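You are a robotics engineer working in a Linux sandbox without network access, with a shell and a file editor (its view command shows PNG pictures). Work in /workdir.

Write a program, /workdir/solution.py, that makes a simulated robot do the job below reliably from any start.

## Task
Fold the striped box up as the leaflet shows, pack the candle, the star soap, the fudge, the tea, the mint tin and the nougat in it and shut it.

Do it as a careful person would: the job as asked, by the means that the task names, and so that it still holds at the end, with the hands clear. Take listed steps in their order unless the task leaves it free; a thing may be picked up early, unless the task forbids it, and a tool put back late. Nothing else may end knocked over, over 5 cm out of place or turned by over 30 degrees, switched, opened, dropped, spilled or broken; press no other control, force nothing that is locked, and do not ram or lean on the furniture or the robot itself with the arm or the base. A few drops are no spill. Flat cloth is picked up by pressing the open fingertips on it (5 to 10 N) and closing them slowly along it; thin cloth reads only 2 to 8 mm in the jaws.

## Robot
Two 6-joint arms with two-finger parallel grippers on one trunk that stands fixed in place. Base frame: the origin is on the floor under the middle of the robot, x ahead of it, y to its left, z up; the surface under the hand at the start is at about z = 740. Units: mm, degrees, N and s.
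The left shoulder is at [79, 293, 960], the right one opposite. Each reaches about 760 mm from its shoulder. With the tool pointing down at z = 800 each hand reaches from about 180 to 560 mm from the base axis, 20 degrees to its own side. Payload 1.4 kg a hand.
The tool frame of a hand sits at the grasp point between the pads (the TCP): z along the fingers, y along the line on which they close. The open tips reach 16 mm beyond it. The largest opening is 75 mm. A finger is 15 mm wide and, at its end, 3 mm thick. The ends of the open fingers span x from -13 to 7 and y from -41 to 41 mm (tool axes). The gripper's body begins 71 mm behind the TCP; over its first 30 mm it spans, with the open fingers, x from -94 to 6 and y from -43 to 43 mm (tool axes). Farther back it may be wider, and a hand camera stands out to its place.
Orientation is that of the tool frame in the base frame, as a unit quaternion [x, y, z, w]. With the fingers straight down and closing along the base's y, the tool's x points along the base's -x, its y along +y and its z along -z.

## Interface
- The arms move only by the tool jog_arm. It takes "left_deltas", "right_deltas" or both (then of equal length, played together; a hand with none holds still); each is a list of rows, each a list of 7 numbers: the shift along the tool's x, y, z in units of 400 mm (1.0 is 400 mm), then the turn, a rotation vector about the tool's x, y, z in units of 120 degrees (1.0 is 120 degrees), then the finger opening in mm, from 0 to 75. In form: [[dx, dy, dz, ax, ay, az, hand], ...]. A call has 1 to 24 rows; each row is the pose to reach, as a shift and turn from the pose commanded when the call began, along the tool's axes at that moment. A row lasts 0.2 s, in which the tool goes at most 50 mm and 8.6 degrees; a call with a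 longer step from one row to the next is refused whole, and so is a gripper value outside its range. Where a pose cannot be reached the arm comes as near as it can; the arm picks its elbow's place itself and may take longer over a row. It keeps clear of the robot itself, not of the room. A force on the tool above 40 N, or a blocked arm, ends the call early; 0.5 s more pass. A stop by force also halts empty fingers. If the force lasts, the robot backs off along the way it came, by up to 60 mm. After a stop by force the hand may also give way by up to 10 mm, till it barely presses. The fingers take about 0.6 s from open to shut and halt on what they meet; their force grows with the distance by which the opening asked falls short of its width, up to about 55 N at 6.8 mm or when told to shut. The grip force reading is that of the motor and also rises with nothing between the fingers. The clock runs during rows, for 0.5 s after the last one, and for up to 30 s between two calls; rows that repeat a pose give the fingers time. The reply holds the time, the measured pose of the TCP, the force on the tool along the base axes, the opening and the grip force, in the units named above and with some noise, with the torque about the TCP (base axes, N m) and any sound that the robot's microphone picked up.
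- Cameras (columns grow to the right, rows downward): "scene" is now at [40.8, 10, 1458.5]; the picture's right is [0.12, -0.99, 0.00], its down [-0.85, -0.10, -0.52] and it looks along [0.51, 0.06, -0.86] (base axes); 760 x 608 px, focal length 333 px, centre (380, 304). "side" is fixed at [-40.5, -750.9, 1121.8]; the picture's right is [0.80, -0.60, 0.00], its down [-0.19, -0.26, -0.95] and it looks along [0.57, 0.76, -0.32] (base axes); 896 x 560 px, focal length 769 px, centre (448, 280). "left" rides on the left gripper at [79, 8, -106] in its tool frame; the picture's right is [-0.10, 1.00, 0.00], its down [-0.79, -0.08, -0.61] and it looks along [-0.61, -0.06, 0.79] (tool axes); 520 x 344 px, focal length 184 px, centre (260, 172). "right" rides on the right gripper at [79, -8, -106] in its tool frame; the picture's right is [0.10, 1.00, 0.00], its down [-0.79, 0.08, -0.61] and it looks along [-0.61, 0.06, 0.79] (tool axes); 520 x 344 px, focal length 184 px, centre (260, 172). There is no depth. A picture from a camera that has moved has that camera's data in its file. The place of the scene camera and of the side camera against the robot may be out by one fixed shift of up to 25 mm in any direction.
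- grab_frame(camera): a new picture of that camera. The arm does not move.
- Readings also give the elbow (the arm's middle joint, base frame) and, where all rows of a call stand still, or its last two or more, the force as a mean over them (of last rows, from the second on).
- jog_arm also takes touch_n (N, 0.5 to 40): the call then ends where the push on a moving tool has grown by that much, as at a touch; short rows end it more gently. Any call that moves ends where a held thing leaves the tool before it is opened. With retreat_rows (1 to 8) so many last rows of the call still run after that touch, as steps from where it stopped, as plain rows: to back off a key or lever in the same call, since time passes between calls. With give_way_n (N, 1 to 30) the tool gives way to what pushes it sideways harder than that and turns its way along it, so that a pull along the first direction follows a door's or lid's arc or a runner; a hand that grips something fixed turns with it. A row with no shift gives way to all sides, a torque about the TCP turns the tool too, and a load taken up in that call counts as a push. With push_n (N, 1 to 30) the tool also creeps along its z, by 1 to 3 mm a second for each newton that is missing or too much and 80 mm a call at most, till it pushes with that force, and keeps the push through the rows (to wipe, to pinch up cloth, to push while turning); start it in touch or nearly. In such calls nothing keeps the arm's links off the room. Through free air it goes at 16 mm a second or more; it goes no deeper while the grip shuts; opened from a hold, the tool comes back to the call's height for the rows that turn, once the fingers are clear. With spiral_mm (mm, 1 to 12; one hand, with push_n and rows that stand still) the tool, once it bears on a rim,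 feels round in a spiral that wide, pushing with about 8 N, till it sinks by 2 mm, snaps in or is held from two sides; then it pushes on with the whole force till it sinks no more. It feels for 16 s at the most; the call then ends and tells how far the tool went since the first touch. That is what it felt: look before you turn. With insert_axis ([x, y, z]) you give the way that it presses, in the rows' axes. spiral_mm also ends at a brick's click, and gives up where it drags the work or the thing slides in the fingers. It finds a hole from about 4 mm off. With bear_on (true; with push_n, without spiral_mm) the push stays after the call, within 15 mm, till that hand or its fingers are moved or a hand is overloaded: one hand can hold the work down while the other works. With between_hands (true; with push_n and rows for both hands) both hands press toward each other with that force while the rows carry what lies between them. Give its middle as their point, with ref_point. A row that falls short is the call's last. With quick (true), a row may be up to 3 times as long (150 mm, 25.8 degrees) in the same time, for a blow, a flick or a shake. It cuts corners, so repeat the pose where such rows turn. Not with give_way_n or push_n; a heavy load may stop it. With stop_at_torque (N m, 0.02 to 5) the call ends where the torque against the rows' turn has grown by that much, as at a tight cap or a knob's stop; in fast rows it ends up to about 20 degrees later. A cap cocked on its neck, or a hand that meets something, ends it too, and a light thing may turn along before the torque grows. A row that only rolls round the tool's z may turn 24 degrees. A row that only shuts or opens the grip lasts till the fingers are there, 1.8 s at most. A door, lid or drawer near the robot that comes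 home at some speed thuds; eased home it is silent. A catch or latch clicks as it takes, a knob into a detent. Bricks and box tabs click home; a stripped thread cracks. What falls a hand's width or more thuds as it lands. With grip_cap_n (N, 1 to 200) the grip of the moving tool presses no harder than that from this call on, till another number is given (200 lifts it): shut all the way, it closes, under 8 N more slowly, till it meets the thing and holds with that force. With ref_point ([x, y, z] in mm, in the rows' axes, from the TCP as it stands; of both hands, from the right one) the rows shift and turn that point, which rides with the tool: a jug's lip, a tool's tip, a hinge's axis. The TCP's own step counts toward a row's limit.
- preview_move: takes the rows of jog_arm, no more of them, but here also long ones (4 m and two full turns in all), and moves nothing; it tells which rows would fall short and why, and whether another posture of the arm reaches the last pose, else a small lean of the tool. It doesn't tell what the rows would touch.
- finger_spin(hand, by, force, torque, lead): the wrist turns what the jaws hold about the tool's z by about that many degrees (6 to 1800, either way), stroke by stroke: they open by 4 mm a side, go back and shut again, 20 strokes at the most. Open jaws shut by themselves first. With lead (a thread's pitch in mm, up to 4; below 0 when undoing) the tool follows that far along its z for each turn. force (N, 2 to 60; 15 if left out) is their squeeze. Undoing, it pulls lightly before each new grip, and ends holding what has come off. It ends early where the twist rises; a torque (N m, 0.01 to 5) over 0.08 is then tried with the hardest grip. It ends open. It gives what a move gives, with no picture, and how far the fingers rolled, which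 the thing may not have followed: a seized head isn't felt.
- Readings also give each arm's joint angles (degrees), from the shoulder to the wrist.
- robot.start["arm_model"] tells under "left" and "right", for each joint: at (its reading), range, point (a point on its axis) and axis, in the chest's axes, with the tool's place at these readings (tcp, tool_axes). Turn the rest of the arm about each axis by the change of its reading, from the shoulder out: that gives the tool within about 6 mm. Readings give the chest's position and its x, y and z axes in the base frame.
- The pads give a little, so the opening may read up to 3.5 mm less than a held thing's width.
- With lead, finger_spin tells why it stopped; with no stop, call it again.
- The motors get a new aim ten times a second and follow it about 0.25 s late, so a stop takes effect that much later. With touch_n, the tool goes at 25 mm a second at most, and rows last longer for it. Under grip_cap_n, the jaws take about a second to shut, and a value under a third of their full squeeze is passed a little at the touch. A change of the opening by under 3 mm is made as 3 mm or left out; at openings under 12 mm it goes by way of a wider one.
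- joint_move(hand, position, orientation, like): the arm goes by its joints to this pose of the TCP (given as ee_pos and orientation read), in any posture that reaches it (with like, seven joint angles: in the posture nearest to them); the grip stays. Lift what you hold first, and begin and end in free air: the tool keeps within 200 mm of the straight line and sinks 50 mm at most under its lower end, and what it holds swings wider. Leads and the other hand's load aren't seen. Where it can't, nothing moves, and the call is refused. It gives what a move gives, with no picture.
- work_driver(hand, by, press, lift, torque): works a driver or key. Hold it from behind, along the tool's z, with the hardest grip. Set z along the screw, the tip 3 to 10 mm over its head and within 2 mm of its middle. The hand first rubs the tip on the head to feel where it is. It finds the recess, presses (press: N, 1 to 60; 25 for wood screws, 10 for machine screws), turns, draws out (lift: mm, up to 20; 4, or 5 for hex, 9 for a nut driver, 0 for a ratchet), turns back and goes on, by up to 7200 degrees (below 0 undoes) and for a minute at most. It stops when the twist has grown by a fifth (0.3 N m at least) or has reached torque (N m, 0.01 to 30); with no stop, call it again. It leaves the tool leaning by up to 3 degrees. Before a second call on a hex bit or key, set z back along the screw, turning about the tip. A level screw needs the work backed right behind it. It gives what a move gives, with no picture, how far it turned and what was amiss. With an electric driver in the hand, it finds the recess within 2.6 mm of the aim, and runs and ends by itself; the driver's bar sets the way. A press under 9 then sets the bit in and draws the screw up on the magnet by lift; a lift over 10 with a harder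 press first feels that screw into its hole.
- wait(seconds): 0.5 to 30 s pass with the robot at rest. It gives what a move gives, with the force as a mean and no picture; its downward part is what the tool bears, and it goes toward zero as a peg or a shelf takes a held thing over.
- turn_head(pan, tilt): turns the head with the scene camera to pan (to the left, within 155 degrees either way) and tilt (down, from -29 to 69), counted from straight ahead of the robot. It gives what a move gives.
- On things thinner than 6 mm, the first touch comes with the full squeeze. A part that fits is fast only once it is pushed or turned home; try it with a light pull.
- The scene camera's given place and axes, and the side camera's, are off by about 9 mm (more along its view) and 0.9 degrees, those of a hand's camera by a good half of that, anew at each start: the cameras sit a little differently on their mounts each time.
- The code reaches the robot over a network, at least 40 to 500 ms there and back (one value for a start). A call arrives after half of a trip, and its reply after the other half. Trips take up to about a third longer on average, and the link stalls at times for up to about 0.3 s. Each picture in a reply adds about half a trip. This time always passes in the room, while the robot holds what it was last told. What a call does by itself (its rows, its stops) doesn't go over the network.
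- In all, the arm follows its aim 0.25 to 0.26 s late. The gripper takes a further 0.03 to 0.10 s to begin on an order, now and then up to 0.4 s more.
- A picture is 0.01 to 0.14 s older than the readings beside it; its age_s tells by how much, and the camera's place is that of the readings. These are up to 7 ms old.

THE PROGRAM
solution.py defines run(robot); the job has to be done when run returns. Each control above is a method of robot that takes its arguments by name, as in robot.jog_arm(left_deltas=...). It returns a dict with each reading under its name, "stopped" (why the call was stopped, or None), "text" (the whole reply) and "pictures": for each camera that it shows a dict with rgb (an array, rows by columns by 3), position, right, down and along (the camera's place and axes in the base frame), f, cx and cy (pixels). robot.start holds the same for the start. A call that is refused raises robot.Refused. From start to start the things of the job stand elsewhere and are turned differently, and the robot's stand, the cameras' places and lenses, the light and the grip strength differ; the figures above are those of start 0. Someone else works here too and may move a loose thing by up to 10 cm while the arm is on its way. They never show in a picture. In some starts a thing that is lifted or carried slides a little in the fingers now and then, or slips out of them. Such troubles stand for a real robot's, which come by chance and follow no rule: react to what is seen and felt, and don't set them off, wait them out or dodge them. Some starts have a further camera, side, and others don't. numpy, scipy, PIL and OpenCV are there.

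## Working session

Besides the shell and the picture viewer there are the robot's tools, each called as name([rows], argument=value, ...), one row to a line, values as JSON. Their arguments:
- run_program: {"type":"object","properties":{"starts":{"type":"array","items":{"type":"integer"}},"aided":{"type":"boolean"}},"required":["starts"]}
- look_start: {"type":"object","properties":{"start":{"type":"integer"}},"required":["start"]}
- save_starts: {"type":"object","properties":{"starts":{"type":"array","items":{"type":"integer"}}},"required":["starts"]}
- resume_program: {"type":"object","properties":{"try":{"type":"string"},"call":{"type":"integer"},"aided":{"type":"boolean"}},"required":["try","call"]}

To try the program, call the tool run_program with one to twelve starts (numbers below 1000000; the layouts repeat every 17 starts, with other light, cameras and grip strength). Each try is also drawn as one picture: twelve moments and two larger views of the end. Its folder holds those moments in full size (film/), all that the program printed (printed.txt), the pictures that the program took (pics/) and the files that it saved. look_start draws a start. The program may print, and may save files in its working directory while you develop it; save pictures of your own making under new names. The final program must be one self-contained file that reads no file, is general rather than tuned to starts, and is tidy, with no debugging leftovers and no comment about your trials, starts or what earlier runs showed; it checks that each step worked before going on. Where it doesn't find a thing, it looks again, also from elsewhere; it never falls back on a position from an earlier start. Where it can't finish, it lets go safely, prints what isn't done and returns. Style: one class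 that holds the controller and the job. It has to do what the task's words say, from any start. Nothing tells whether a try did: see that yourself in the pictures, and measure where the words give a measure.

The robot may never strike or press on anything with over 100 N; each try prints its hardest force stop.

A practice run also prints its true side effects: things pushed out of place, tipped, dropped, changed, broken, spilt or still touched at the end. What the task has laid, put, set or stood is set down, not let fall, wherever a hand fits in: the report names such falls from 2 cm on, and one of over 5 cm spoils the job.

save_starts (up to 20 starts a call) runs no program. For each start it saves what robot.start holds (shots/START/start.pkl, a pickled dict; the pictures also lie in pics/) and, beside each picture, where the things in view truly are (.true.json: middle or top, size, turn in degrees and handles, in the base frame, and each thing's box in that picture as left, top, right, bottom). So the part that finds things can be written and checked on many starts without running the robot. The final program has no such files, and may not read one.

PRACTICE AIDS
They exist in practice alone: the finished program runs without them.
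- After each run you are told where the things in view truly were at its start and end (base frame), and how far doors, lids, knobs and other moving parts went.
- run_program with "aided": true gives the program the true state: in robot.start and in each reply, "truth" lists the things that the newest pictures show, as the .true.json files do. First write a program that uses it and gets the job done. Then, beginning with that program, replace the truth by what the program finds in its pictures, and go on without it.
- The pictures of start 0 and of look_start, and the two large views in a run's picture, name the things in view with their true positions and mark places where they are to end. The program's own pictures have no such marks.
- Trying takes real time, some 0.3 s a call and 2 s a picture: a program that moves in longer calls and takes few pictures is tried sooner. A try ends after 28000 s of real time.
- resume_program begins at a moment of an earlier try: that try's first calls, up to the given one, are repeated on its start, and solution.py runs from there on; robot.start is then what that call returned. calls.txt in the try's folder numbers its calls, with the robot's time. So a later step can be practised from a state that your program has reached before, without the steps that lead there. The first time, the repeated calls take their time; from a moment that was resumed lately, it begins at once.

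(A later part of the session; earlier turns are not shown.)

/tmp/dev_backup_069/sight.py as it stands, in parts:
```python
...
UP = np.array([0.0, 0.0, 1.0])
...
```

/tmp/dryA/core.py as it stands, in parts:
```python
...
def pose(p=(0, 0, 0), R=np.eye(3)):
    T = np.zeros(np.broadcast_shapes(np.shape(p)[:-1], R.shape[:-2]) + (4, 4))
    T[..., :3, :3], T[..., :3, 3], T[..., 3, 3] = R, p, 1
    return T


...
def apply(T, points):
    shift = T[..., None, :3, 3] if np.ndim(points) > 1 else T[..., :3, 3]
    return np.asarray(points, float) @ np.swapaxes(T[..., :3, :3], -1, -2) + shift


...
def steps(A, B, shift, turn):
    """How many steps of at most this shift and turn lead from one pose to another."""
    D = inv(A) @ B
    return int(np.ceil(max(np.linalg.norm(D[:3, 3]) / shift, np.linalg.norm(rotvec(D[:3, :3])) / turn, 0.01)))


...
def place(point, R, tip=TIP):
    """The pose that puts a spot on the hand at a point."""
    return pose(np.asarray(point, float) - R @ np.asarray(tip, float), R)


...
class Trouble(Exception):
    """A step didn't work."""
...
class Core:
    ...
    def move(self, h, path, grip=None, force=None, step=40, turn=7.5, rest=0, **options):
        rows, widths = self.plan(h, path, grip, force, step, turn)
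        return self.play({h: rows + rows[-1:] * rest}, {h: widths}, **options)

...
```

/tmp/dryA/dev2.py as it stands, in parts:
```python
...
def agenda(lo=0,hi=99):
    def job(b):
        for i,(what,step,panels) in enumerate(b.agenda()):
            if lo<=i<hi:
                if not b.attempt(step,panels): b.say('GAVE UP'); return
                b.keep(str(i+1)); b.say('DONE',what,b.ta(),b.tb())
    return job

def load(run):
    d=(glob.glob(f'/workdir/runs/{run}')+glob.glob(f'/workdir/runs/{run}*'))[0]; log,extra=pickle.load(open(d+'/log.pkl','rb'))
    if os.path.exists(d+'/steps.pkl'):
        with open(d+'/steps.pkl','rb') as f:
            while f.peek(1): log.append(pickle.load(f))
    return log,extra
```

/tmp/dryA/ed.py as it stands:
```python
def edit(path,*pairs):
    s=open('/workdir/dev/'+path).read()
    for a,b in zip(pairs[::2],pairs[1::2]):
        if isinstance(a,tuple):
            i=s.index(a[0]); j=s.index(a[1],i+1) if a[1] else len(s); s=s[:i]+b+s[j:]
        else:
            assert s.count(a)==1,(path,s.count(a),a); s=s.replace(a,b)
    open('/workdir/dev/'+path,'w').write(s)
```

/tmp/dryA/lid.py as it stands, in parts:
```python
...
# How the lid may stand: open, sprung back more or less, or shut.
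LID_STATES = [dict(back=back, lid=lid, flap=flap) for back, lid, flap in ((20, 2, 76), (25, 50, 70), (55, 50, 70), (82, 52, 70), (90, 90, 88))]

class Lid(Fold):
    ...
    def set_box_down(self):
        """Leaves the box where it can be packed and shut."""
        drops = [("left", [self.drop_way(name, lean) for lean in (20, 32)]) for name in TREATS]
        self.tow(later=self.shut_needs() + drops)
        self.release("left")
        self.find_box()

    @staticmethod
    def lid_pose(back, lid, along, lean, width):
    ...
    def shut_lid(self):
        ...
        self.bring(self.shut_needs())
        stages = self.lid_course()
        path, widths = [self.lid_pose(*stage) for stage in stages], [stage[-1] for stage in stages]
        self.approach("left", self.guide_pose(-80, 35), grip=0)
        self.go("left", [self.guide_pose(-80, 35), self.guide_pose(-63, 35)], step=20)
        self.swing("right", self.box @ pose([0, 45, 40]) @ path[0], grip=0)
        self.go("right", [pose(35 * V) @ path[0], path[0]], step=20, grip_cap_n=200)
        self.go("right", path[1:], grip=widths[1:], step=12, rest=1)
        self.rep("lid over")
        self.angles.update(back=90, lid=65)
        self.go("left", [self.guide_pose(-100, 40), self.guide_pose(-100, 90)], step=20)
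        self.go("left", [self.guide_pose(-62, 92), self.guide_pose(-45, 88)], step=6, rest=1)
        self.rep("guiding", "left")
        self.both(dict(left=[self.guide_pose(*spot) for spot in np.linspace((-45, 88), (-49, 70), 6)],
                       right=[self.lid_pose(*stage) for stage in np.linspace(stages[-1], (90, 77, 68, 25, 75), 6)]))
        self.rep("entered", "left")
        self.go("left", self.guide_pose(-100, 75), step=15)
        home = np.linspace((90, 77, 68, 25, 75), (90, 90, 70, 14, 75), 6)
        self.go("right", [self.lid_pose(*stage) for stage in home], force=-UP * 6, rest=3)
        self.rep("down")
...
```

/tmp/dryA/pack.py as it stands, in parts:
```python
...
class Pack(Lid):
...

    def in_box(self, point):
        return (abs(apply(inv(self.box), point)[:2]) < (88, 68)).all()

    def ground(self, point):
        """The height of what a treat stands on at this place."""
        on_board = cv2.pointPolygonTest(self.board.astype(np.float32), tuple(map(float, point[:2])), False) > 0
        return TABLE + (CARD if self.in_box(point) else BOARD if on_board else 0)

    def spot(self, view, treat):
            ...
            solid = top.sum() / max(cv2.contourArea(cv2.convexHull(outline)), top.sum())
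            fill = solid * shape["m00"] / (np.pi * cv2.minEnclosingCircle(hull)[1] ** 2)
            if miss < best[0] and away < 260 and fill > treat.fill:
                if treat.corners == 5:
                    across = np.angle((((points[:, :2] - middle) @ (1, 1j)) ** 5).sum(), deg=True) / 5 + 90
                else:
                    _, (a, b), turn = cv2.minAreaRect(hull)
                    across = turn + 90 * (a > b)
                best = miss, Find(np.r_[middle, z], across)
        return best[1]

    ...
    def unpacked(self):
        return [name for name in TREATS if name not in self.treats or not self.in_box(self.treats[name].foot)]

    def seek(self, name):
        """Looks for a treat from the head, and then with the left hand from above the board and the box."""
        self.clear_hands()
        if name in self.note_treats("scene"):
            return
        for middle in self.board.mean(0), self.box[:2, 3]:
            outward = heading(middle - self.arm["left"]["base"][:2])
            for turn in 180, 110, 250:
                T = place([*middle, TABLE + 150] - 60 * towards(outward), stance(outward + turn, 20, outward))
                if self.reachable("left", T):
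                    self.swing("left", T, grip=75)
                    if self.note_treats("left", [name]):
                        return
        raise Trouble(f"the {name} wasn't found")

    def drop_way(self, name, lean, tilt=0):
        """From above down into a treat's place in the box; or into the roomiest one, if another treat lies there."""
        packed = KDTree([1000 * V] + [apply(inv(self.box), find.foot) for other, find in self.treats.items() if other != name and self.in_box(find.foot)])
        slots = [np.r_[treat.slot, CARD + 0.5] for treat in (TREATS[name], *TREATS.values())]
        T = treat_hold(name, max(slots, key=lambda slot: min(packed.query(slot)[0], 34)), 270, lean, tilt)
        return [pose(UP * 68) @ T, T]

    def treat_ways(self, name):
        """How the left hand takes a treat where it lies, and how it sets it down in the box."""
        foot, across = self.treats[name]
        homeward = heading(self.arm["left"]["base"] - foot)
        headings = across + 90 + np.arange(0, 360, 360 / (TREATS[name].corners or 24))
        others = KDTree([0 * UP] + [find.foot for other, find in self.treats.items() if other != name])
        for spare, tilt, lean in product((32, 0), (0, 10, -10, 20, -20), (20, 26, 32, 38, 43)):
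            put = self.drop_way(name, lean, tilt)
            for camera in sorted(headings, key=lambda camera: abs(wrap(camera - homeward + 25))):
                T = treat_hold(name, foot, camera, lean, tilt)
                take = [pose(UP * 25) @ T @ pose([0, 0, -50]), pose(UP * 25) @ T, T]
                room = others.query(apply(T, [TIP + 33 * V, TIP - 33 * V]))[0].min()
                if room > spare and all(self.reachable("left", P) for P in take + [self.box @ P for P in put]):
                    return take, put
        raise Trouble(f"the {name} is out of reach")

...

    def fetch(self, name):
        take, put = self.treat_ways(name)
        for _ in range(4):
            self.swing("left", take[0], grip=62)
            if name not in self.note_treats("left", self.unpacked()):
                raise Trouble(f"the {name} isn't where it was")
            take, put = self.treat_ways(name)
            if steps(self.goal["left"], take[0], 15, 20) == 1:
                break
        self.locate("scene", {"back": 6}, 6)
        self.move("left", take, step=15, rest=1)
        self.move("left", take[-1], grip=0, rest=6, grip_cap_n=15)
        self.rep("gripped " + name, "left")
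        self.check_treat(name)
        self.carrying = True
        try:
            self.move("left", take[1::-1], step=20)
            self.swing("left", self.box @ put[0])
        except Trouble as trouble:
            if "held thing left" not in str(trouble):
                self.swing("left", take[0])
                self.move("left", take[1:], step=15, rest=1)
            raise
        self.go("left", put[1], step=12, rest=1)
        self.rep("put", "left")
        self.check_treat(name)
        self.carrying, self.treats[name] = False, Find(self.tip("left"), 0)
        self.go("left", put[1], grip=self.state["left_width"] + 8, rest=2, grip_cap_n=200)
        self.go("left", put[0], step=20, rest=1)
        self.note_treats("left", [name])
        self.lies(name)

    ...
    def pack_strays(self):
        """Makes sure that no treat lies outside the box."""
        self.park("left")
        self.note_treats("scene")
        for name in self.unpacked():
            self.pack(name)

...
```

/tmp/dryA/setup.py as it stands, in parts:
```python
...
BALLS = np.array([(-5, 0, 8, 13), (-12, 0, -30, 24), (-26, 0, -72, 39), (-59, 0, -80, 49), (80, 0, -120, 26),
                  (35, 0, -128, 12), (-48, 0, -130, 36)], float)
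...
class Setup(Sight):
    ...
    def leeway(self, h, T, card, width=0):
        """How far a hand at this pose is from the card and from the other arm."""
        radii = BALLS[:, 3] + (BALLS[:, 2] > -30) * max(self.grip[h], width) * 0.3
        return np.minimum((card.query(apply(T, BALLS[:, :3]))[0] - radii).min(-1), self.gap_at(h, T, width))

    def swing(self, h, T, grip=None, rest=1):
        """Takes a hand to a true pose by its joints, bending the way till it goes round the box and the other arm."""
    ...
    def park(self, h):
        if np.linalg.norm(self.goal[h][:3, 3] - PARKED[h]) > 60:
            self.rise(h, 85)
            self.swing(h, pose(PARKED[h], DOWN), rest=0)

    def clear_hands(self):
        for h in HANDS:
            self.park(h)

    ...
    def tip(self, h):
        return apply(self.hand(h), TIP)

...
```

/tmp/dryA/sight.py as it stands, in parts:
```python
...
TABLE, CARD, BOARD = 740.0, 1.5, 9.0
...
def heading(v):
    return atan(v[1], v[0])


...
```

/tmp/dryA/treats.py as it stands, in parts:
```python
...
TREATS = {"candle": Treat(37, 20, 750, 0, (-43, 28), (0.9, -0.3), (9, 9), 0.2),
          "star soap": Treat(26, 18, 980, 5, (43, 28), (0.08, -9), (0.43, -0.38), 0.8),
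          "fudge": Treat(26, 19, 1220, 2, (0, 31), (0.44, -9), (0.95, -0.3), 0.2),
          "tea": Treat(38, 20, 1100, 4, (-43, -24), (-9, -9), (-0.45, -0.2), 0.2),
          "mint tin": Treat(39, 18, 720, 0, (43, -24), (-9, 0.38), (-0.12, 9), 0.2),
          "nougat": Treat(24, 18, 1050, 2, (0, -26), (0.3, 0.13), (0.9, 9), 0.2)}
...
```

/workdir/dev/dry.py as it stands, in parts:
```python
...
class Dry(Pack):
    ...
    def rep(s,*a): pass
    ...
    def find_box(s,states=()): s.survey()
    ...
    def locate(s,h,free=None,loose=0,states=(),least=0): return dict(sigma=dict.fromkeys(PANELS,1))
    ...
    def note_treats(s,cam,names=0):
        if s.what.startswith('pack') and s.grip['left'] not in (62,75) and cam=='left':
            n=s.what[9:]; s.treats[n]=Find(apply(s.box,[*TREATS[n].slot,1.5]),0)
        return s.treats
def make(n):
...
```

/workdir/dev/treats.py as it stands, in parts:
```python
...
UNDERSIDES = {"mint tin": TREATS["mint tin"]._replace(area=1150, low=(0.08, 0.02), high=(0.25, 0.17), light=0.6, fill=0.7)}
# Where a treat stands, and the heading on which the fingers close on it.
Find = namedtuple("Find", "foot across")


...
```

```bash
cd /workdir/runs/089_start1004; ls; grep -n -E "gripped nougat|put|see scene|DONE|TROUB" log.txt | tail -32 | cut -c1-220; cd /workdir/dev; cat > /tmp/q.py <<'EOF_PY'
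import sys; sys.path.insert(0,'/workdir/dev')
from dev2 import *
log,extra=load('089_start1004')
last=None
for e in log:
    tb=e['tb']
    if tb is None: continue
    c=np.array(tb['centre'])
    if last is not None and np.linalg.norm(c-last)>5 and e['state']['t']>1250:
        print(e['n'],e['name'],e['state']['t'],last,c,tb['yaw'],e['state']['left_ee_pos'],e['state']['left_wrist_force'],e['state']['right_ee_pos'])
    last=c
EOF_PY
python /tmp/q.py; cat /tmp/dry161.txt
```

```text
12.state
13.state
14.state
15.state
16.state
17.state
18.state
19.state
20.state
21.state
22.state
23.state
24.state
calls.txt
film
film.png
log.pkl
log.txt
pics
printed.txt
solution.py
steps.pkl
15:531 1223s DONE crease the flap front=90 fs=89 top=86 ffe=90 inner=94 ns=90 fbe=84 nw=89 flap=75 nbe=87 fw=91 nfe=90 [403 -109 1 y163 t1]
17:539 1240s   see scene 0.77 117 [ 2.   1.8 -0.1] 1.2
18:539 1240s DONE set the box down front=90 fs=89 top=84 ffe=90 inner=95 ns=90 fbe=84 nw=89 flap=75 nbe=86 fw=91 nfe=90 [413 -39 0 y174 t0]
19:543 1244s   see scene 0.80 129 [-0.8  0.5 -0.2] -0.7 back 16>18~2(-0)
22:548 1256s TROUBLE Trouble('stopped in row 5 (left hand): the held thing left the tool; the commanded pose is now the measured one') front=90 fs=89 top=84 ffe=90 inner=95 ns=90 fbe=84 nw=89 flap=75 nbe=86 fw=91 nfe=90 
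23:557 1267s   see scene 0.77 123 [ 0.4 -0.8 -0.1] 0.3
24:561 1272s   see scene 0.79 138 [ 0.2  0.  -0.1] -0.1 back 17>18~2(-0)
26:566 1287s put tip [-43.3  27.7   9.3] e [-0.3 -0.9  1.6] F [-0. -0.  1.] w 37.1 14.7 front=90 fs=89 top=84 ffe=90 back=19 inner=95 ns=90 fbe=85 nw=89 flap=75 nbe=86 fw=91 nfe=90 [413 -39 0 y174 t0]
28:569 1290s DONE pack the candle front=90 fs=89 top=84 ffe=90 back=19 inner=95 ns=90 fbe=85 nw=89 flap=75 nbe=86 fw=91 nfe=90 [413 -39 0 y174 t0]
29:575 1300s   see scene 0.78 129 [-0. -1. -0.] 0.1 back 18>17~2(19)
31:580 1314s put tip [43.5 17.5 10.9] e [ 0.5 -1.1  3.2] F [ 1. -1.  4.] w 26.1 9.8 front=90 fs=89 top=84 ffe=90 back=19 inner=95 ns=90 fbe=85 nw=89 flap=75 nbe=86 fw=91 nfe=90 [413 -39 0 y174 t0]
33:583 1317s DONE pack the star soap front=90 fs=89 top=84 ffe=90 back=19 inner=95 ns=90 fbe=85 nw=89 flap=75 nbe=86 fw=91 nfe=90 [413 -39 0 y174 t0]
34:589 1326s   see scene 0.82 152 [ 0.2  0.  -0.1] 0.1 back 17>17~2(19)
36:594 1342s put tip [-0.1 30.1  9.3] e [-0.1 -1.4  1.6] F [ 1. -0.  1.] w 25.7 10.5 front=90 fs=89 top=84 ffe=90 back=19 inner=95 ns=90 fbe=85 nw=89 flap=75 nbe=86 fw=91 nfe=90 [413 -39 0 y174 t0]
38:597 1345s DONE pack the fudge front=90 fs=89 top=84 ffe=90 back=19 inner=95 ns=90 fbe=85 nw=89 flap=75 nbe=86 fw=91 nfe=90 [413 -39 0 y174 t0]
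39:603 1355s   see scene 0.81 135 [ 0.1 -0.4 -0. ] 0.0 back 17>17~2(19)
41:608 1368s put tip [-41.6 -23.3   9.1] e [1.4 0.2 1.4] F [-0. -0.  1.] w 37.4 15.5 front=90 fs=89 top=84 ffe=90 back=19 inner=95 ns=90 fbe=85 nw=89 flap=75 nbe=86 fw=91 nfe=90 [413 -39 0 y174 t0]
43:611 1372s DONE pack the tea front=90 fs=89 top=84 ffe=90 back=19 inner=95 ns=90 fbe=85 nw=89 flap=75 nbe=86 fw=91 nfe=90 [413 -39 0 y174 t0]
44:617 1381s   see scene 0.84 147 [ 0.1 -0.4 -0.1] 0.2 back 17>16~2(19)
46:622 1395s put tip [ 43.5 -24.1  10.2] e [ 0.5 -0.6  2.5] F [-1.  0.  6.] w 39.0 14.7 front=90 fs=89 top=84 ffe=90 back=19 inner=95 ns=90 fbe=85 nw=89 flap=75 nbe=86 fw=91 nfe=90 [413 -39 0 y174 t0]
48:625 1398s DONE pack the mint tin front=90 fs=89 top=84 ffe=90 back=19 inner=95 ns=90 fbe=85 nw=89 flap=75 nbe=86 fw=91 nfe=90 [413 -39 0 y174 t0]
49:631 1406s   see scene 0.83 143 [ 0.3 -0.4 -0. ] 0.1 back 16>16~2(19)
50:633 1414s gripped nougat tip [ -88.3 -278.4   15.6] e [1.3 0.2 0.9] F [0. 0. 1.] w 23.4 15.9 front=90 fs=89 top=84 ffe=90 back=19 inner=95 ns=90 fbe=85 nw=89 flap=75 nbe=86 fw=91 nfe=90 [413 -39 0 y174 t0]
51:636 1423s put tip [  0.9 -28.4  14.3] e [ 0.9 -2.9  6.6] F [ 2. -2. 12.] w 23.0 14.0 front=90 fs=89 top=84 ffe=90 back=19 inner=95 ns=90 fbe=84 nw=89 flap=75 nbe=86 fw=91 nfe=90 [385 -105 0 y177 t0]
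53:639 1426s DONE pack the nougat front=90 fs=89 top=84 ffe=90 back=19 inner=95 ns=90 fbe=84 nw=89 flap=75 nbe=86 fw=91 nfe=90 [385 -105 0 y177 t0]
54:650 1444s   see scene 0.87 128 [19.3 68.9 -0.2] 2.1 back 16>17~2(19)
56:655 1457s put tip [-41.9 -23.   19.7] e [ 1.1  0.5 12. ] F [ 4. -5. 16.] w 37.1 9.4 front=90 fs=89 top=84 ffe=90 back=19 inner=95 ns=90 fbe=84 nw=89 flap=75 nbe=86 fw=90 nfe=90 [385 -104 0 y177 t0]
58:661 1466s DONE check that all is packed front=90 fs=89 top=84 ffe=90 back=19 inner=95 ns=90 fbe=84 nw=89 flap=75 nbe=86 fw=90 nfe=90 [385 -104 0 y177 t0]
59:662 1466s   see scene 0.83 158 [ 1.9  0.5 -0.3] 1.1
64:680 1510s   see scene 0.98 207 [-0.   4.5  0. ] 0.2 back 90>86~1(88) lid 90>92~2(91) flap 88>88~15(89)
67:682 1522s DONE shut the lid front=90 fs=89 top=84 ffe=90 back=88 inner=95 ns=90 fbe=90 nw=89 flap=89 nbe=90 lid=91 fw=90 nfe=90 [385 -108 0 y178 t0]
68:683 1526s DONE take the hands away front=90 fs=89 top=84 ffe=90 back=88 inner=95 ns=90 fbe=90 nw=89 flap=89 nbe=90 lid=91 fw=90 nfe=90 [385 -108 0 y178 t0]
635 jog_arm 1420.8 [413. -39. 741.] [ 385. -102.  741.] 178.0 [415.9, -21.0, 839.8] [-3.8, 3.3, -0.2] [257.4, -528.3, 978.8]
```

```bash
cd /workdir/dev; cat /tmp/dry161.txt; cat dry.py; grep -h "lid over" /workdir/runs/0[78]*/log.txt | sed -E 's/ +/ /g' | cut -c1-90 | awk '{$1="";$2="";print}' | sed -E 's/.* e //' | sort | uniq | head -70 | paste - - - 
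```

```text
== 0 edge 276 ok 70s
   pw 402,-303,169 s30 t129 | rs 392,-303,139 s25 t1 | ssu 392,-303,179 s25 t1 | rfw 382,-253,179 s18 t1 | cnw 400,-194,139 s18 t1 | cf 400,-194,159 s30 t1 | sbd 360,-154,169 s15 t1
== 1 edge 183 ok 71s
   pw 388,-251,202 s71 t1 | rfw 388,-241,182 s27 t1 | cnw 415,-172,142 s21 t1 | cfw 374,-134,132 s25 t1 | cf 394,-164,162 s27 t1 | sbd 394,-84,172 s25 t1
# dry run of the planning on the layouts: python dev/dry.py N [N..]  (N or RUN:state)
import sys,pickle,json,glob,time,traceback; sys.path.insert(0,'/workdir/dev')
from pack import *
np.set_printoptions(precision=0,suppress=True,linewidth=200)
class R:
    class Refused(Exception): pass
class Dry(Pack):
    def say(s,*a):
        if a[0] in('route','tight swing'): s.out.append((s.what,)+a)
    def rep(s,*a): pass
    snap=lies=rep
    def sync(s,h): pass
    def calibrate(s,p): pass
    def survey(s):
        for h in HANDS: s.park(h)
    def play(s,rows,grips=None,**o):
        for h,r in rows.items():
            if not r: continue
            s.sent[h]=r[-1]; s.grip[h]=((grips or {}).get(h) or [s.grip[h]])[-1]
        s.clicks+=2*(o.get('grip_cap_n')==40)
        for h in HANDS:
            s.state[h+'_width']=s.grip[h] or (6 if h=='left' else 1.4); s.state[h+'_wrist_force']=-s.load[h]; s.state[h+'_grasp_force']=20
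            if h=='left' and s.what.startswith('pack') and not s.grip[h]: s.state['left_width']=TREATS[s.what[9:]].width
    def hand(s,h): return s.goal[h] if hasattr(s,'goal') else super().hand(h)
    def find_box(s,states=()): s.survey()
    def press(s,h,T,f): s.move(h,T); return T
    def locate(s,h,free=None,loose=0,states=(),least=0): return dict(sigma=dict.fromkeys(PANELS,1))
    def pin_board(s): pass
    def longest_hold(s,holds,stands):
        T,st=super().longest_hold(holds,stands); s.to=st[-1]; return T,st
    def find_again(s,states=()): s.box=s.to; s.survey()
    def note_treats(s,cam,names=0):
        if s.what.startswith('pack') and s.grip['left'] not in (62,75) and cam=='left':
            n=s.what[9:]; s.treats[n]=Find(apply(s.box,[*TREATS[n].slot,1.5]),0)
        return s.treats
def make(n):
    st=pickle.load(open(f'/workdir/shots/{n}/start.pkl','rb')); r=R(); r.start=st; b=Dry(r); b.out=[]; b.what=''
    view=b.prepare('scene',st['pictures']['scene']); T={t['name']:t for t in json.load(open(glob.glob(f'/workdir/shots/{n}/pics/*scene*.true.json')[0]))['things']}
    b.prepare('right',st['pictures']['right']); fit=b.find_card(view); B=T.get('striped box')
    b.box=level(b.camera(view)@inv(fit['C'])) if fit else pose([*B['centre'][:2],TABLE],rot('z',B['yaw']))
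    b.chart([view])
    for k in TREATS:
        f=b.spot(view,TREATS[k])
        b.treats[k]=f or Find(np.r_[b.board.mean(0),TABLE+9],0)
    b.state=dict(st); return b
if __name__=='__main__':
  for n in sys.argv[1:]:
    t=time.time(); b=make(int(n.split(":")[0])%17); res='ok'
    if ':' in n:
        S=pickle.load(open(glob.glob(f'/workdir/runs/{n.split(":")[1]}_start{n.split(":")[0]}/1.state')[0],'rb'))
        b.__dict__.update({k:S[k] for k in ('offset','edge','board','box')})
        for k in 'free','clear': m=S[k]<=0; setattr(b,k,3*np.float32(distance_transform_edt(~m)-distance_transform_edt(m)))
    for what,step,_ in b.agenda():
        b.what=what
        try: b.caution=dict.fromkeys(b.caution,0); step()
        except Trouble as e: res=f'FAIL {what}: {e}'; break
    print('==',n,f'edge {b.edge:.0f}',res,f'{time.time()-t:.0f}s')
    print('   '+' | '.join(f"{''.join(w[0] for w in o[0].split() if w!='the')} "+(f"{o[4][0]:.0f},{o[4][1]:.0f},{o[5]%360:.0f} s{o[9]:.0f} t{o[11]:.0f}" if o[1]=='route' else f"TIGHT {o[2][0]} {o[3]:.0f}") for o in b.out if o[1]=='route' or o[3]<-3),flush=True)
[ -0.2 -14.1 14.9] F [ 1. -3. 5.] w 74.5 0.0 nfe	[ 0.1 -0.5 2.8] F [0. 2. 2.] w 74.9 0.1 inner=87	[ 0.5 -0.6 2.3] F [-1. 2. 2.] w 74.9 0.1 front=90
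[ 0.5 -15.2 13.7] F [-1. -3. 5.] w 74.5 0.1 front	[ 0.6 -0.1 3.3] F [-1. 2. 2.] w 75.0 0.1 nfe=90	[ 0.7 -0.4 2.4] F [-0. 1. 2.] w 74.6 0.2 nfe=90
[ 0.9 -0.1 2.6] F [-0. 1. 2.] w 74.9 0.0 fw=85 l	[ 0.9 -0.2 1.9] F [2. 2. 3.] w 74.6 0.1 nfe=90 f	[ 1. -1.3 2.5] F [3. 1. 2.] w 75.0 0.0 front=90 t
[ 1.2 -0.3 3.4] F [1. 2. 3.] w 75.0 0.0 ns=90 nbe	[ 1.2 -1. 2.7] F [-0. 2. 2.] w 74.9 0.0 ns=89 nb	[ 1.3 -0.5 3.5] F [1. 2. 3.] w 74.5 0.5 nfe=90 n
[ 1.8 -0. 3.1] F [0. 2. 3.] w 74.8 0.4 ns=89 nfe	[ 1.8 -0.6 3. ] F [-0. 1. 3.] w 74.9 0.4 inner=9	[ 7.3 -21.4 40.4] F [ 0. 17. 27.] w 74.9 0.4 fro
[-0.1 -0.3 2.6] F [-0. 1. 2.] w 75.0 0.0 ns=89 nb	[-0.1 -0.7 2.1] F [3. 1. 2.] w 74.8 0.1 ns=89 nf	[0.3 0. 3.3] F [-0. 2. 4.] w 74.9 0.7 ns=90 nbe=
[0.6 0.9 2.2] F [0. 2. 3.] w 75.1 0.0 fw=86 lid=	[0.7 0.1 2.9] F [-0. 1. 4.] w 74.9 0.1 inner=86	[0.8 0.5 2.6] F [-0. 2. 3.] w 75.0 0.0 ns=89 nfe
[0.8 1. 1.9] F [1. 2. 4.] w 75.1 0.1 ns=89 nfe=9	[0.8 1.7 2.6] F [1. 2. 3.] w 75.0 0.0 nfe=90 top=	[0.9 0.8 2.4] F [2. 2. 1.] w 74.7 0.5 ns=90 nfe=9
[0.9 1.1 2.7] F [1. 2. 3.] w 75.0 0.1 front=90 t	[1. 0.1 2. ] F [1. 1. 3.] w 75.0 0.1 front=90 to	[1. 0.2 3.5] F [-0. 3. 4.] w 75.0 0.0 nfe=90 ns=
[1. 1.4 2. ] F [0. 2. 3.] w 75.0 0.1 ns=89 nfe=9	[1. 3.1 2.5] F [1. 4. 5.] w 75.0 0.0 ns=89 nfe=9	[1.1 0.1 3.2] F [-1. 2. 4.] w 74.7 0.2 ns=90 nbe
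[1.1 0.6 2.4] F [-0. 2. 3.] w 74.6 0.9 ns=90 nbe	[1.1 0.8 1.7] F [-0. 2. 2.] w 74.6 0.2 inner=94	[1.1 1.3 1. ] F [1. 4. 4.] w 74.9 0.1 ns=89 nfe=
[1.1 2. 2.1] F [-1. 3. 4.] w 75.1 0.0 fw=87 flap	[1.1 2.2 1.9] F [2. 4. 3.] w 75.0 0.0 ns=89 nfe=	[1.2 0.3 2.4] F [0. 1. 3.] w 75.0 0.0 ns=90 nfe=
[1.2 0.6 2. ] F [1. 2. 4.] w 74.7 0.3 ns=89 nfe=	[1.2 2. 1. ] F [0. 3. 3.] w 75.0 0.0 inner=87 to	[1.2 2.2 1.2] F [-1. 4. 3.] w 75.0 0.0 front=90
[1.3 0.9 1.8] F [-0. 1. 3.] w 74.9 0.1 front=90	[1.4 2. 2.9] F [1. 2. 2.] w 75.1 0.1 nfe=90 top=	[1.5 0.2 2.3] F [1. 2. 2.] w 74.7 0.9 inner=90 to
[1.5 1. 1.7] F [-1. 3. 3.] w 75.0 0.2 ns=90 nbe=9	[1.5 1.1 1. ] F [2. 2. 3.] w 74.9 0.5 lid=66 fw=8	[1.6 0.8 2.2] F [0. 3. 3.] w 75.0 0.0 ns=89 nfe=
[1.6 0.9 2.6] F [0. 2. 3.] w 74.9 0.1 front=90 f	[1.6 1.2 1.1] F [2. 2. 2.] w 75.0 0.1 ns=90 nfe=	[1.7 0. 2. ] F [0. 2. 3.] w 75.1 0.0 nfe=90 ns=9
[1.7 1.2 1.7] F [-0. 3. 4.] w 74.5 0.2 front=90	[1.7 1.4 2.4] F [-0. 3. 4.] w 74.9 0.4 inner=87	[1.8 0.9 2. ] F [-0. 3. 3.] w 74.9 0.1 front=90
[1.8 1.1 1.5] F [-1. 3. 4.] w 74.7 0.6 nfe=90 in		
```

```bash
cd /workdir/runs; grep -E "lid over.*-1[45]\.[12] " */log.txt | cut -c1-260; for f in $(grep -l -E "lid over.*-1[45]\.[12] " */log.txt); do grep -B3 -A6 "lid over" $f | cut -c1-200; done | head -40
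```

```text
074_start35/log.txt:682 1567s lid over tip [ 4.  28.1 73. ] e [  0.5 -15.2  13.7] F [-1. -3.  5.] w 74.5 0.1 front=90 top=93 inner=86 nfe=90 ns=90 ffe=90 fs=90 nw=88 flap=85 lid=95 nbe=90 back=88 fw=88 fbe=90 [367 -186 0 y175 t0]
074_start43/log.txt:712 1640s lid over tip [ 3.3 29.2 74.2] e [ -0.2 -14.1  14.9] F [ 1. -3.  5.] w 74.5 0.0 nfe=90 ns=90 front=90 top=93 inner=86 nbe=90 back=88 ffe=90 flap=85 lid=95 nw=88 fw=88 fbe=90 fs=90 [399 -142 0 y174 t0]
639 1452s DONE pack the nougat front=90 top=93 inner=86 nfe=90 ns=90 ffe=90 fs=90 nw=86 flap=76 nbe=85 back=18 fw=87 fbe=85 [379 -87 0 y174 t0]
642 1458s DONE check that all is packed front=90 top=93 inner=86 nfe=90 ns=90 ffe=90 fs=90 nw=86 flap=76 nbe=85 back=18 fw=87 fbe=85 [379 -87 0 y174 t0]
643 1458s   see scene 0.90 279 [-0.   0.4  0.2] -0.1
650 1483s lid over tip [ 5.2 44.5 61. ] e [1.7 1.2 1.7] F [-0.  3.  4.] w 74.5 0.2 front=90 top=93 inner=86 nfe=90 ns=90 ffe=90 fs=90 nw=86 flap=76 lid=64 nbe=90 back=90 fw=87 fbe=85 [379 -89 0 y174 t
652 1488s guiding tip [  5.1 -49.3  84.9] e [ 1.6 -2.2 -1. ] F [ 3. -3.  2.] w 0.0 37.1 front=90 top=93 inner=86 nfe=90 ns=90 ffe=90 fs=90 nw=86 flap=105 lid=64 nbe=90 back=90 fw=87 fbe=90 [379 -88 0 
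653 1490s entered tip [  5.3 -53.2  66.9] e [ 1.8 -2.1 -1. ] F [ 1. -2.  0.] w 0.0 36.7 front=90 top=93 inner=86 nfe=90 ns=90 ffe=90 fs=90 nw=86 flap=109 lid=77 nbe=90 back=90 fw=87 fbe=90 [379 -88 0 
655 1494s down tip [ 4.3 42.1 42.3] e [ 0.8  3.3 -2.7] F [2. 0. 1.] w 74.5 0.0 front=90 top=93 inner=86 nfe=90 ns=90 ffe=90 fs=90 nw=86 flap=87 lid=93 nbe=90 back=90 fw=87 fbe=90 [379 -88 0 y174 t0]
661 1504s   see scene 0.99 331 [-0.8  1.2  0. ] -0.4 back 90>81~1(88) lid 90>98~2(92) flap 88>88~15(88)
664 1518s   see right 0.89 185 [-1.3  0.3  0.9] -0.4 back 81>78~1(88) lid 98>100~1(92) flap 88>88~24(88)
664 1518s shut tip [-27.4  61.2 191.5] e [1.3 1.6 1.5] F [1. 2. 0.] w 74.5 0.1 front=90 top=93 inner=86 nfe=90 ns=90 ffe=90 fs=90 nw=88 flap=88 lid=92 nbe=90 back=88 fw=88 fbe=90 [379 -88 0 y174 t0]
--
672 1532s   see scene 0.99 330 [ 2.   0.3 -0. ] 0.5 back 78>82~1(88) lid 100>97~2(92) flap 88>88~15(88)
674 1541s   see right 0.89 242 [-0.5  1.5  1.4] -0.3 back 82>79~1(88) lid 97>100~1(92) flap 88>88~24(88)
676 1545s   see scene 0.99 328 [-0.3 -1.7 -0.1] 0.3
682 1567s lid over tip [ 4.  28.1 73. ] e [  0.5 -15.2  13.7] F [-1. -3.  5.] w 74.5 0.1 front=90 top=93 inner=86 nfe=90 ns=90 ffe=90 fs=90 nw=88 flap=85 lid=95 nbe=90 back=88 fw=88 fbe=90 [367 -186 0
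684 1572s guiding tip [  5.1 -47.6  86.1] e [ 1.6 -0.5  0.3] F [ 2. -1.  2.] w 0.0 37.4 front=90 top=93 inner=86 nfe=90 ns=90 ffe=90 fs=90 nw=88 flap=85 lid=95 nbe=90 back=88 fw=88 fbe=90 [367 -187 0 
685 1574s entered tip [  3.6 -51.2  69.4] e [ 0.1 -0.1  1.5] F [-0. -0.  1.] w 0.0 37.2 front=90 top=93 inner=86 nfe=90 ns=90 ffe=90 fs=90 nw=88 flap=85 lid=95 nbe=90 back=88 fw=88 fbe=90 [367 -187 0 
687 1578s down tip [ 5.9 22.5 56.9] e [  2.4 -16.3  12. ] F [ 0. -1. 25.] w 74.1 0.1 front=90 top=93 inner=86 nfe=90 ns=90 ffe=90 fs=90 nw=88 flap=85 lid=95 nbe=90 back=88 fw=88 fbe=90 [367 -187 0 y17
693 1588s   see scene 0.94 179 [  3.9 105.9   0.2] 0.6 back 90>90~1(88) lid 90>92~2(95) flap 88>88~15(85)
696 1608s   see right 0.94 218 [-2.2 -4.6  1.4] -0.4 back 90>87~2(88) lid 92>88~2(95) flap 88>88~24(85)
696 1608s shut tip [ 35.3   5.6 139.9] e [ 3.1  1.1 -0.1] F [-1. -2. -0.] w 74.9 0.1 front=90 top=93 inner=86 nfe=90 ns=90 ffe=90 fs=90 nw=88 flap=85 lid=95 nbe=90 back=88 fw=88 fbe=90 [367 -187 0 y17
670 1521s DONE pack the nougat nfe=90 ns=90 front=90 top=93 inner=86 nbe=85 back=17 ffe=90 flap=78 nw=87 fw=87 fbe=85 fs=90 [410 -44 0 y174 t0]
673 1528s DONE check that all is packed nfe=90 ns=90 front=90 top=93 inner=86 nbe=85 back=17 ffe=90 flap=78 nw=87 fw=87 fbe=85 fs=90 [410 -44 0 y174 t0]
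674 1528s   see scene 0.87 198 [-0.   0.1  0.1] -0.1
681 1554s lid over tip [ 4.5 43.5 62.8] e [1.  0.2 3.5] F [-0.  3.  4.] w 75.0 0.0 nfe=90 ns=90 front=90 top=93 inner=86 nbe=90 back=90 ffe=90 flap=77 lid=63 nw=87 fw=87 fbe=85 fs=90 [410 -46 0 y174 t
683 1559s guiding tip [  4.4 -48.5  86.2] e [ 0.9 -1.4  0.3] F [ 3. -3.  1.] w 0.0 43.0 nfe=90 ns=90 front=90 top=93 inner=86 nbe=90 back=90 ffe=90 flap=105 lid=64 nw=87 fw=87 fbe=90 fs=90 [410 -46 0 
684 1561s entered tip [  4.3 -52.5  67.3] e [ 0.8 -1.3 -0.5] F [-1. -1.  0.] w 0.0 43.0 nfe=90 ns=90 front=90 top=93 inner=86 nbe=90 back=90 ffe=90 flap=110 lid=76 nw=87 fw=87 fbe=90 fs=90 [410 -46 0 
686 1566s down tip [ 4.  42.  43.4] e [ 0.5  3.2 -1.5] F [3. 2. 3.] w 75.0 0.1 nfe=90 ns=90 front=90 top=93 inner=86 nbe=90 back=90 ffe=90 flap=88 lid=92 nw=87 fw=87 fbe=90 fs=90 [410 -46 0 y174 t0]
692 1576s   see scene 0.97 235 [-0.2  1.  -0.1] 0.0 back 90>82~1(88) lid 90>97~2(90) flap 88>88~15(89)
694 1585s   see right 1.00 141 [-2.5 -1.1  0.2] -0.5 back 82>79~2(88) lid 97>99~2(90) flap 88>88~24(89)
694 1585s shut tip [ 94.3  62.  190.5] e [1.8 0.9 0.5] F [ 1.  3. -1.] w 75.0 0.1 nfe=90 ns=90 front=90 top=93 inner=86 nbe=90 back=88 ffe=90 flap=89 lid=90 nw=88 fw=88 fbe=90 fs=90 [410 -46 0 y174 t0
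--
702 1602s   see scene 0.97 241 [ 2.8  0.3 -0.1] 0.5 back 79>82~1(88) lid 99>97~2(90) flap 88>88~15(89)
704 1612s   see right 1.00 142 [-2.4 -1.7  0.2] -0.5 back 82>79~2(88) lid 97>99~2(90) flap 88>88~24(89)
706 1617s   see scene 0.97 240 [ 2.2  0.6 -0.2] 0.6
712 1640s lid over tip [ 3.3 29.2 74.2] e [ -0.2 -14.1  14.9] F [ 1. -3.  5.] w 74.5 0.0 nfe=90 ns=90 front=90 top=93 inner=86 nbe=90 back=88 ffe=90 flap=85 lid=95 nw=88 fw=88 fbe=90 fs=90 [399 -142 0
714 1645s guiding tip [  4.4 -47.2  86.7] e [ 0.9 -0.1  0.8] F [ 5. -1.  1.] w 0.0 43.2 nfe=90 ns=90 front=90 top=93 inner=86 nbe=90 back=88 ffe=90 flap=85 lid=95 nw=88 fw=88 fbe=90 fs=90 [399 -143 0 
715 1647s entered tip [  3.2 -50.5  69.4] e [-0.3  0.6  1.5] F [-0.  0.  1.] w 0.0 43.5 nfe=90 ns=90 front=90 top=93 inner=86 nbe=90 back=88 ffe=90 flap=85 lid=95 nw=88 fw=88 fbe=90 fs=90 [399 -144 0 
717 1651s down tip [ 4.8 24.2 58.7] e [  1.3 -14.6  13.7] F [-1. -1. 23.] w 74.3 0.1 nfe=90 ns=90 front=90 top=93 inner=86 nbe=90 back=88 ffe=90 flap=85 lid=95 nw=88 fw=88 fbe=90 fs=90 [399 -144 0 y17
723 1662s   see scene 0.93 173 [  4.4 105.7   0.1] 0.7 back 90>90~1(88) lid 90>91~2(95) flap 88>88~15(85)
```

```bash
cd /workdir/dev; cat > /tmp/e1.py <<'EOF_PY'
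import sys; sys.path.insert(0,'/workdir/dev')
from ed import edit
edit('treats.py',
'''# Where a treat stands, and the heading on which the fingers close on it.
Find = namedtuple("Find", "foot across")
''','''# Where a treat stands, the heading on which the fingers close on it, and its place in the frame of the box.
Find = namedtuple("Find", "foot across place")


def in_box(place):
    return (abs(place[:2]) < (88, 68)).all()
''')
edit('pack.py',
'''    def in_box(self, point):
        return (abs(apply(inv(self.box), point)[:2]) < (88, 68)).all()

''','''    def find_at(self, foot, across=0):
        return Find(foot, across, apply(inv(self.box), foot))

''',
'''(CARD if self.in_box(point) else''','''(CARD if in_box(self.find_at(point).place) else''',
'''best = miss, Find(np.r_[middle, z], across)''','''best = miss, self.find_at(np.r_[middle, z], across)''',
'''not self.in_box(self.treats[name].foot)]''','''not in_box(self.treats[name].place)]''',
'''        self.clear_hands()
        if name in self.note_treats("scene"):''','''        self.find_box()
        if name in self.note_treats("scene"):''',
'''[apply(inv(self.box), find.foot) for other, find in self.treats.items() if other != name and self.in_box(find.foot)]''',
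'''[find.place for other, find in self.treats.items() if other != name and in_box(find.place)]''',
'''        return [pose(UP * 68) @ T, T]''','''        return [pose(UP * 85) @ T, T]''',
'''        foot, across = self.treats[name]''','''        foot, across, _ = self.treats[name]''',
'''        self.locate("scene", {"back": 6}, 6)
        self.move("left", take, step=15, rest=1)''','''        self.move("left", take, step=15, rest=1)''',
'''            self.swing("left", self.box @ put[0])
        except''','''            self.hover(put[0])
        except''',
'''Find(self.tip("left"), 0)''','''self.find_at(self.tip("left"))''',
'''    def fetch(self, name):''','''    def hover(self, T):
        """Carries a treat to a pose over the box, and on again if the box has moved meanwhile."""
        for _ in range(3):
            box = self.box
            self.swing("left", box @ T)
            self.locate("scene", loose=6)
            if steps(box, self.box, 10, 6) == 1:
                self.box = box
                return
        raise Trouble("the box doesn't stand still")

    def fetch(self, name):''',
'''        self.park("left")
        self.note_treats("scene")
        for name''','''        self.find_box()
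        self.note_treats("scene")
        for name''')
edit('setup.py',
'''        """How far a hand at this pose is from the card and from the other arm."""
        radii = BALLS[:, 3] + (BALLS[:, 2] > -30) * max(self.grip[h], width) * 0.3
''','''        """How far a hand at this pose, with the treat that it may carry, is from the card and from the other arm."""
        radii = BALLS[:, 3] + (BALLS[:, 2] > -30) * max(self.grip[h], width, 70 * self.carrying) * 0.3
''')
edit('lid.py',
'''        self.rep("lid over")
''','''        self.rep("lid over")
        if np.linalg.norm(self.tip("right") - apply(self.goal["right"], TIP)) > 15:
            raise Trouble("the lid is blocked")
''',
'''((20, 2, 76), (25, 50, 70), (55, 50, 70), (82, 52, 70), (90, 90, 88))''','''((20, 2, 76), (45, 18, 72), (25, 50, 70), (55, 50, 70), (82, 52, 70), (90, 90, 88))''')
edit('dry.py','''Find(apply(s.box,[*TREATS[n].slot,1.5]),0)''','''s.find_at(apply(s.box,[*TREATS[n].slot,1.5]))''','''Find(np.r_[b.board.mean(0),TABLE+9],0)''','''b.find_at(np.r_[b.board.mean(0),TABLE+9])''')
EOF_PY
python /tmp/e1.py; grep -n "def place\|place(" treats.py pack.py | head -20; cat /tmp/dry161.txt
```

```text
treats.py:14:UNDERSIDES = {"mint tin": TREATS["mint tin"]._replace(area=1150, low=(0.08, 0.02), high=(0.25, 0.17), light=0.6, fill=0.7)}
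treats.py:26:    return place(grip, rot(towards(camera), tilt) @ stance(camera, lean, camera + 180), (-2, 0, 9))
pack.py:73:                T = place([*middle, TABLE + 150] - 60 * towards(outward), stance(outward + turn, 20, outward))
== 0 edge 276 ok 70s
   pw 402,-303,169 s30 t129 | rs 392,-303,139 s25 t1 | ssu 392,-303,179 s25 t1 | rfw 382,-253,179 s18 t1 | cnw 400,-194,139 s18 t1 | cf 400,-194,159 s30 t1 | sbd 360,-154,169 s15 t1
== 1 edge 183 ok 71s
   pw 388,-251,202 s71 t1 | rfw 388,-241,182 s27 t1 | cnw 415,-172,142 s21 t1 | cfw 374,-134,132 s25 t1 | cf 394,-164,162 s27 t1 | sbd 394,-84,172 s25 t1
```

```bash
cd /workdir/dev; pkill -f dry.py; sed -i 's/"foot across place"/"foot across local"/; s/def in_box(place):/def in_box(local):/; s/abs(place\[:2\]) < (88, 68)/abs(local[:2]) < (88, 68)/' treats.py; sed -i 's/)\.place)/).local)/; s/\]\.place)/].local)/; s/find\.place/find.local/g' pack.py; grep -n "local" pack.py treats.py; python lint.py | grep -v top; rm -rf /tmp/dryA; mkdir /tmp/dryA; cp *.py /tmp/dryA; cd /tmp/dryA; sed -i "s#/workdir/dev#/tmp/dryA#" dry.py; (nohup python dry.py 15 0 2 4 6 8 10 12 14 16 > /tmp/dryA.txt 2>&1 &) ; (nohup python dry.py 1 3 5 7 9 11 13 > /tmp/dryB.txt 2>&1 &) ; sleep 240; cat /tmp/dryA.txt /tmp/dryB.txt
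```

```text
pack.py:19:        return TABLE + (CARD if in_box(self.find_at(point).local) else BOARD if on_board else 0)
pack.py:63:        return [name for name in TREATS if name not in self.treats or not in_box(self.treats[name].local)]
pack.py:82:        packed = KDTree([1000 * V] + [find.local for other, find in self.treats.items() if other != name and in_box(find.local)])
treats.py:16:Find = namedtuple("Find", "foot across local")
treats.py:19:def in_box(local):
treats.py:20:    return (abs(local[:2]) < (88, 68)).all()
pack unused work
== 15 edge 186 FAIL crease the near wing: there is no place for the box where the hands can work on it 94s
   pw 271,-294,173 s10 t4 | rs 391,-414,223 s25 t1 | ssu 431,-434,223 s10 t1 | fnfe 421,-444,213 s14 t1 | rfw 301,-254,173 s18 t1 | raliw 291,-254,153 s10 t1 | fnbe 321,-294,193 s25 t1 | rbw 331,-204,173 s10 t1 | rbw 411,-244,153 s10 t124
== 0 edge 276 ok 82s
   pw 402,-303,169 s30 t129 | rs 392,-303,139 s25 t1 | ssu 392,-303,179 s25 t1 | rfw 382,-253,179 s18 t1 | cnw 400,-194,139 s18 t1 | cf 400,-194,159 s30 t1 | sbd 360,-154,169 s15 t1
== 1 edge 183 ok 82s
   pw 388,-251,202 s71 t1 | rfw 388,-241,182 s27 t1 | cnw 415,-172,142 s21 t1 | cfw 374,-134,132 s25 t1 | cf 394,-164,162 s27 t1 | sbd 394,-74,172 s25 t1
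== 3 edge 285 ok 74s
   pw 390,-253,27 s50 t1 | rs 390,-253,47 s25 t1 | ssu 390,-253,177 s25 t1 | cnw 396,-152,147 s18 t1 | cfw 375,-133,137 s25 t1 | cf 385,-153,167 s25 t1 | sbd 395,-123,177 s18 t1
== 5 edge 303 FAIL fold the far front ear: the right hand can't reach [-103. -280. 1239.] 46s
   pw 443,-279,207 s30 t1 | rs 473,-279,237 s25 t1 | biw 503,-279,207 s25 t1 | fffe TIGHT r -40 | fffe TIGHT r -40
```

```bash
cd /workdir/runs; for n in 15 32 49 66 83 1001 1018 1035 1052 1069 1086; do for d in $(ls -d 0[678]*_start$n 2>/dev/null); do echo "== $d"; grep -E "Cramped|DONE (crease|raise the back)|route" $d/log.txt | tail -9 | cut -c1-150; done; done | tail -60; cat /tmp/dryA.txt /tmp/dryB.txt | grep ==
```

```text
== 070_start15
== 071_start15
21 68s route [ 265.8 -307.4] 174.0 [ 325.8 -307.4] 174.0 n 181 slack 31.6 toll 1.0 7
129 336s route [ 273.5 -304.8] 180.0 [ 373.5 -374.8] 180.0 n 3408 slack 25.0 toll 1.0 11
245 514s route [ 401.8 -381.5] 175.4 [ 401.8 -401.5] -164.6 n 260 slack 25.0 toll 15.0 4
402 794s route [ 403.4 -425.6] -164.4 [ 313.4 -285.6] 165.6 n 99 slack 18.0 toll 1.0 15
427 856s route [ 313.2 -287.1] 166.0 [ 313.2 -287.1] 146.0 n 315 slack 25.0 toll 1.0 3
== 073_start32
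21 70s route [ 262.  -309.5] 173.4 [ 322.  -309.5] 173.4 n 179 slack 31.6 toll 1.0 7
115 333s route [ 245.9 -302. ] 179.4 [ 285.9 -302. ] 179.4 n 197 slack 30.0 toll 1.0 5
159 420s Traceback (most recent call last): | File "/workdir/dev/dev2.py", line 46, in run | File "/workdir/dev/dev2.py", line 55, in job | File "/wor
== 074_start49
21 64s route [ 264.4 -309.9] 173.7 [ 334.4 -309.9] 173.7 n 185 slack 28.3 toll 1.0 8
33 90s route [ 303.3 -307.6] 174.3 [ 333.3 -307.6] 174.3 n 186 slack 30.0 toll 1.0 4
135 356s route [ 311.4 -298.8] 178.5 [ 391.4 -358.8] -171.5 n 2989 slack 25.0 toll 1.0 9
295 638s route [ 406.8 -377. ] -174.9 [ 426.8 -377. ] -154.9 n 618 slack 25.0 toll 1.0 3
341 762s route [ 449.  -381.2] -148.8 [ 319.  -271.2] 171.2 n 93 slack 18.0 toll 1.0 14
366 833s route [ 321.1 -274.2] 171.5 [ 311.1 -264.2] 141.5 n 242 slack 25.0 toll 1.0 4
438 986s route [ 312.5 -261.4] 141.7 [ 322.5 -261.4] -178.3 n 1022 slack 25.0 toll 1.0 5
462 1054s route [ 320.8 -257.9] -179.0 [ 340.8 -257.9] 161.0 n 1438 slack 25.0 toll 1.0 3
== 075_start66
97 438s Traceback (most recent call last): | File "/workdir/dev/dev2.py", line 48, in run | File "/workdir/dev/dev2.py", line 57, in job | File "/work
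== 081_start83
525 1126s DONE raise the back wall inner=90 top=90 front=90 ffe=90 fs=89 lid=4 fbe=84 nbe=84 ns=89 nfe=90 [370 -206 0 y169 t0]
525 1126s route [ 360.2 -264.6] 169.6 [ 343.8 -218.6] 139.6 n 44 slack 14.1 toll 1.0 4
539 1175s DONE crease the near wing inner=91 top=89 front=90 ffe=90 fs=89 lid=5 nw=86 fbe=84 nbe=85 ns=89 nfe=90 [375 -182 37 y138 t32]
539 1175s route [ 341.7 -224.6] 139.1 [ 331.1 -196.9] 129.1 n 141 slack 18.0 toll 7.6 4
552 1209s DONE crease the far wing inner=92 top=89 front=90 ffe=90 fs=89 lid=4 fw=85 nw=86 fbe=84 nbe=85 ns=89 nfe=90 [375 -160 29 y129 t25]
552 1209s route [ 331.4 -197.2] 129.1 [ 341.4 -207.2] 149.1 n 51 slack 15.0 toll 21.0 3
565 1247s DONE crease the flap inner=92 top=89 front=90 ffe=90 fs=89 flap=76 lid=3 fw=85 nw=86 fbe=84 nbe=85 ns=89 nfe=90 [368 -158 1 y148 t1]
565 1247s TROUBLE Cramped('there is no place for the box where the hands can work on it') inner=92 top=89 front=90 ffe=90 fs=89 flap=76 lid=3 fw=85 nw
582 1290s route [ 340.1 -209.3] 148.0 [ 350.1 -179.3] 168.0 n 4 slack 10.0 toll 5.1 5
== 15 edge 186 FAIL crease the near wing: there is no place for the box where the hands can work on it 94s
== 0 edge 276 ok 82s
== 2 edge 333 ok 84s
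== 1 edge 183 ok 82s
== 3 edge 285 ok 74s
== 5 edge 303 FAIL fold the far front ear: the right hand can't reach [-103. -280. 1239.] 46s
```

```bash
cd /workdir/dev; cat > /tmp/d5.py <<'EOF_PY'
import sys; sys.path.insert(0,'/workdir/dev')
from dry import *
import traceback
b=make(5)
for what,step,_ in b.agenda():
    b.what=what
    try: b.caution=dict.fromkeys(b.caution,0); step()
    except Trouble as e:
        print(''.join(traceback.format_tb(e.__traceback__)[:5])); break
print(b.box[:3,3],heading(b.box[:3,0]))
for o in b.out: print(o)
pickle.dump({k:v for k,v in b.__dict__.items() if k!='robot'},open('/tmp/d5.pkl','wb'))
EOF_PY
python /tmp/d5.py
```

```text
  File "/tmp/d5.py", line 7, in <module>
    try: b.caution=dict.fromkeys(b.caution,0); step()
                                               ~~~~^^
  File "/workdir/dev/fold.py", line 206, in fold_front_ear
    self.twist_panel(name, path, 153)
    ~~~~~~~~~~~~~~~~^^^^^^^^^^^^^^^^^
  File "/workdir/dev/fold.py", line 171, in twist_panel
    self.pinch("right", path[0], height, 60)
    ~~~~~~~~~~^^^^^^^^^^^^^^^^^^^^^^^^^^^^^^
  File "/workdir/dev/setup.py", line 196, in pinch
    self.approach(h, before, height, grip=opening)
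    ~~~~~~~~~~~~~^^^^^^^^^^^^^^^^^^^^^^^^^^^^^^^^^
  File "/workdir/dev/setup.py", line 155, in approach
    self.swing(h, self.box @ pose(UP * max(height - apply(T, TIP)[2], 0)) @ T, grip=grip)
    ~~~~~~~~~~^^^^^^^^^^^^^^^^^^^^^^^^^^^^^^^^^^^^^^^^^^^^^^^^^^^^^^^^^^^^^^^^^^^^^^^^^^^

[ 475. -225.  740.] -152.89301648837852
('prepare the work', 'route', array([ 483., -369.]), np.float64(-152.8930164883785), array([ 443., -279.]), np.float64(-152.8930164883785), 'n', np.int64(167), 'slack', np.float64(30.0), 'toll', np.float64(1.0), 10)
('raise the sides', 'route', array([ 443., -279.]), np.float64(-152.8930164883785), array([ 473., -279.]), np.float64(-122.8930164883785), 'n', np.int64(7750), 'slack', np.float64(25.0), 'toll', np.float64(1.0), 4)
('bend the inner wall', 'route', array([ 473., -279.]), np.float64(-122.8930164883785), array([ 503., -279.]), np.float64(-152.89301648837852), 'n', np.int64(3524), 'slack', np.float64(25.0), 'toll', np.float64(1.0), 4)
('fold the far front ear', 'tight swing', 'right', np.float64(-40.0), np.float64(52.27617770000052), np.float64(46.052982896697216))
('fold the far front ear', 'tight swing', 'right', np.float64(-40.0), np.float64(34.052982896697216), np.float64(0.652617166657933))
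```

```bash
cd /workdir/runs; grep -H "tight swing" 07[4-9]*/log.txt 08*/log.txt | awk '{ if ($6+0 < -8) print }' | cut -c1-120 | head -40; ls -d 07[4-9]* 08* | wc -l
```

```text
64
```

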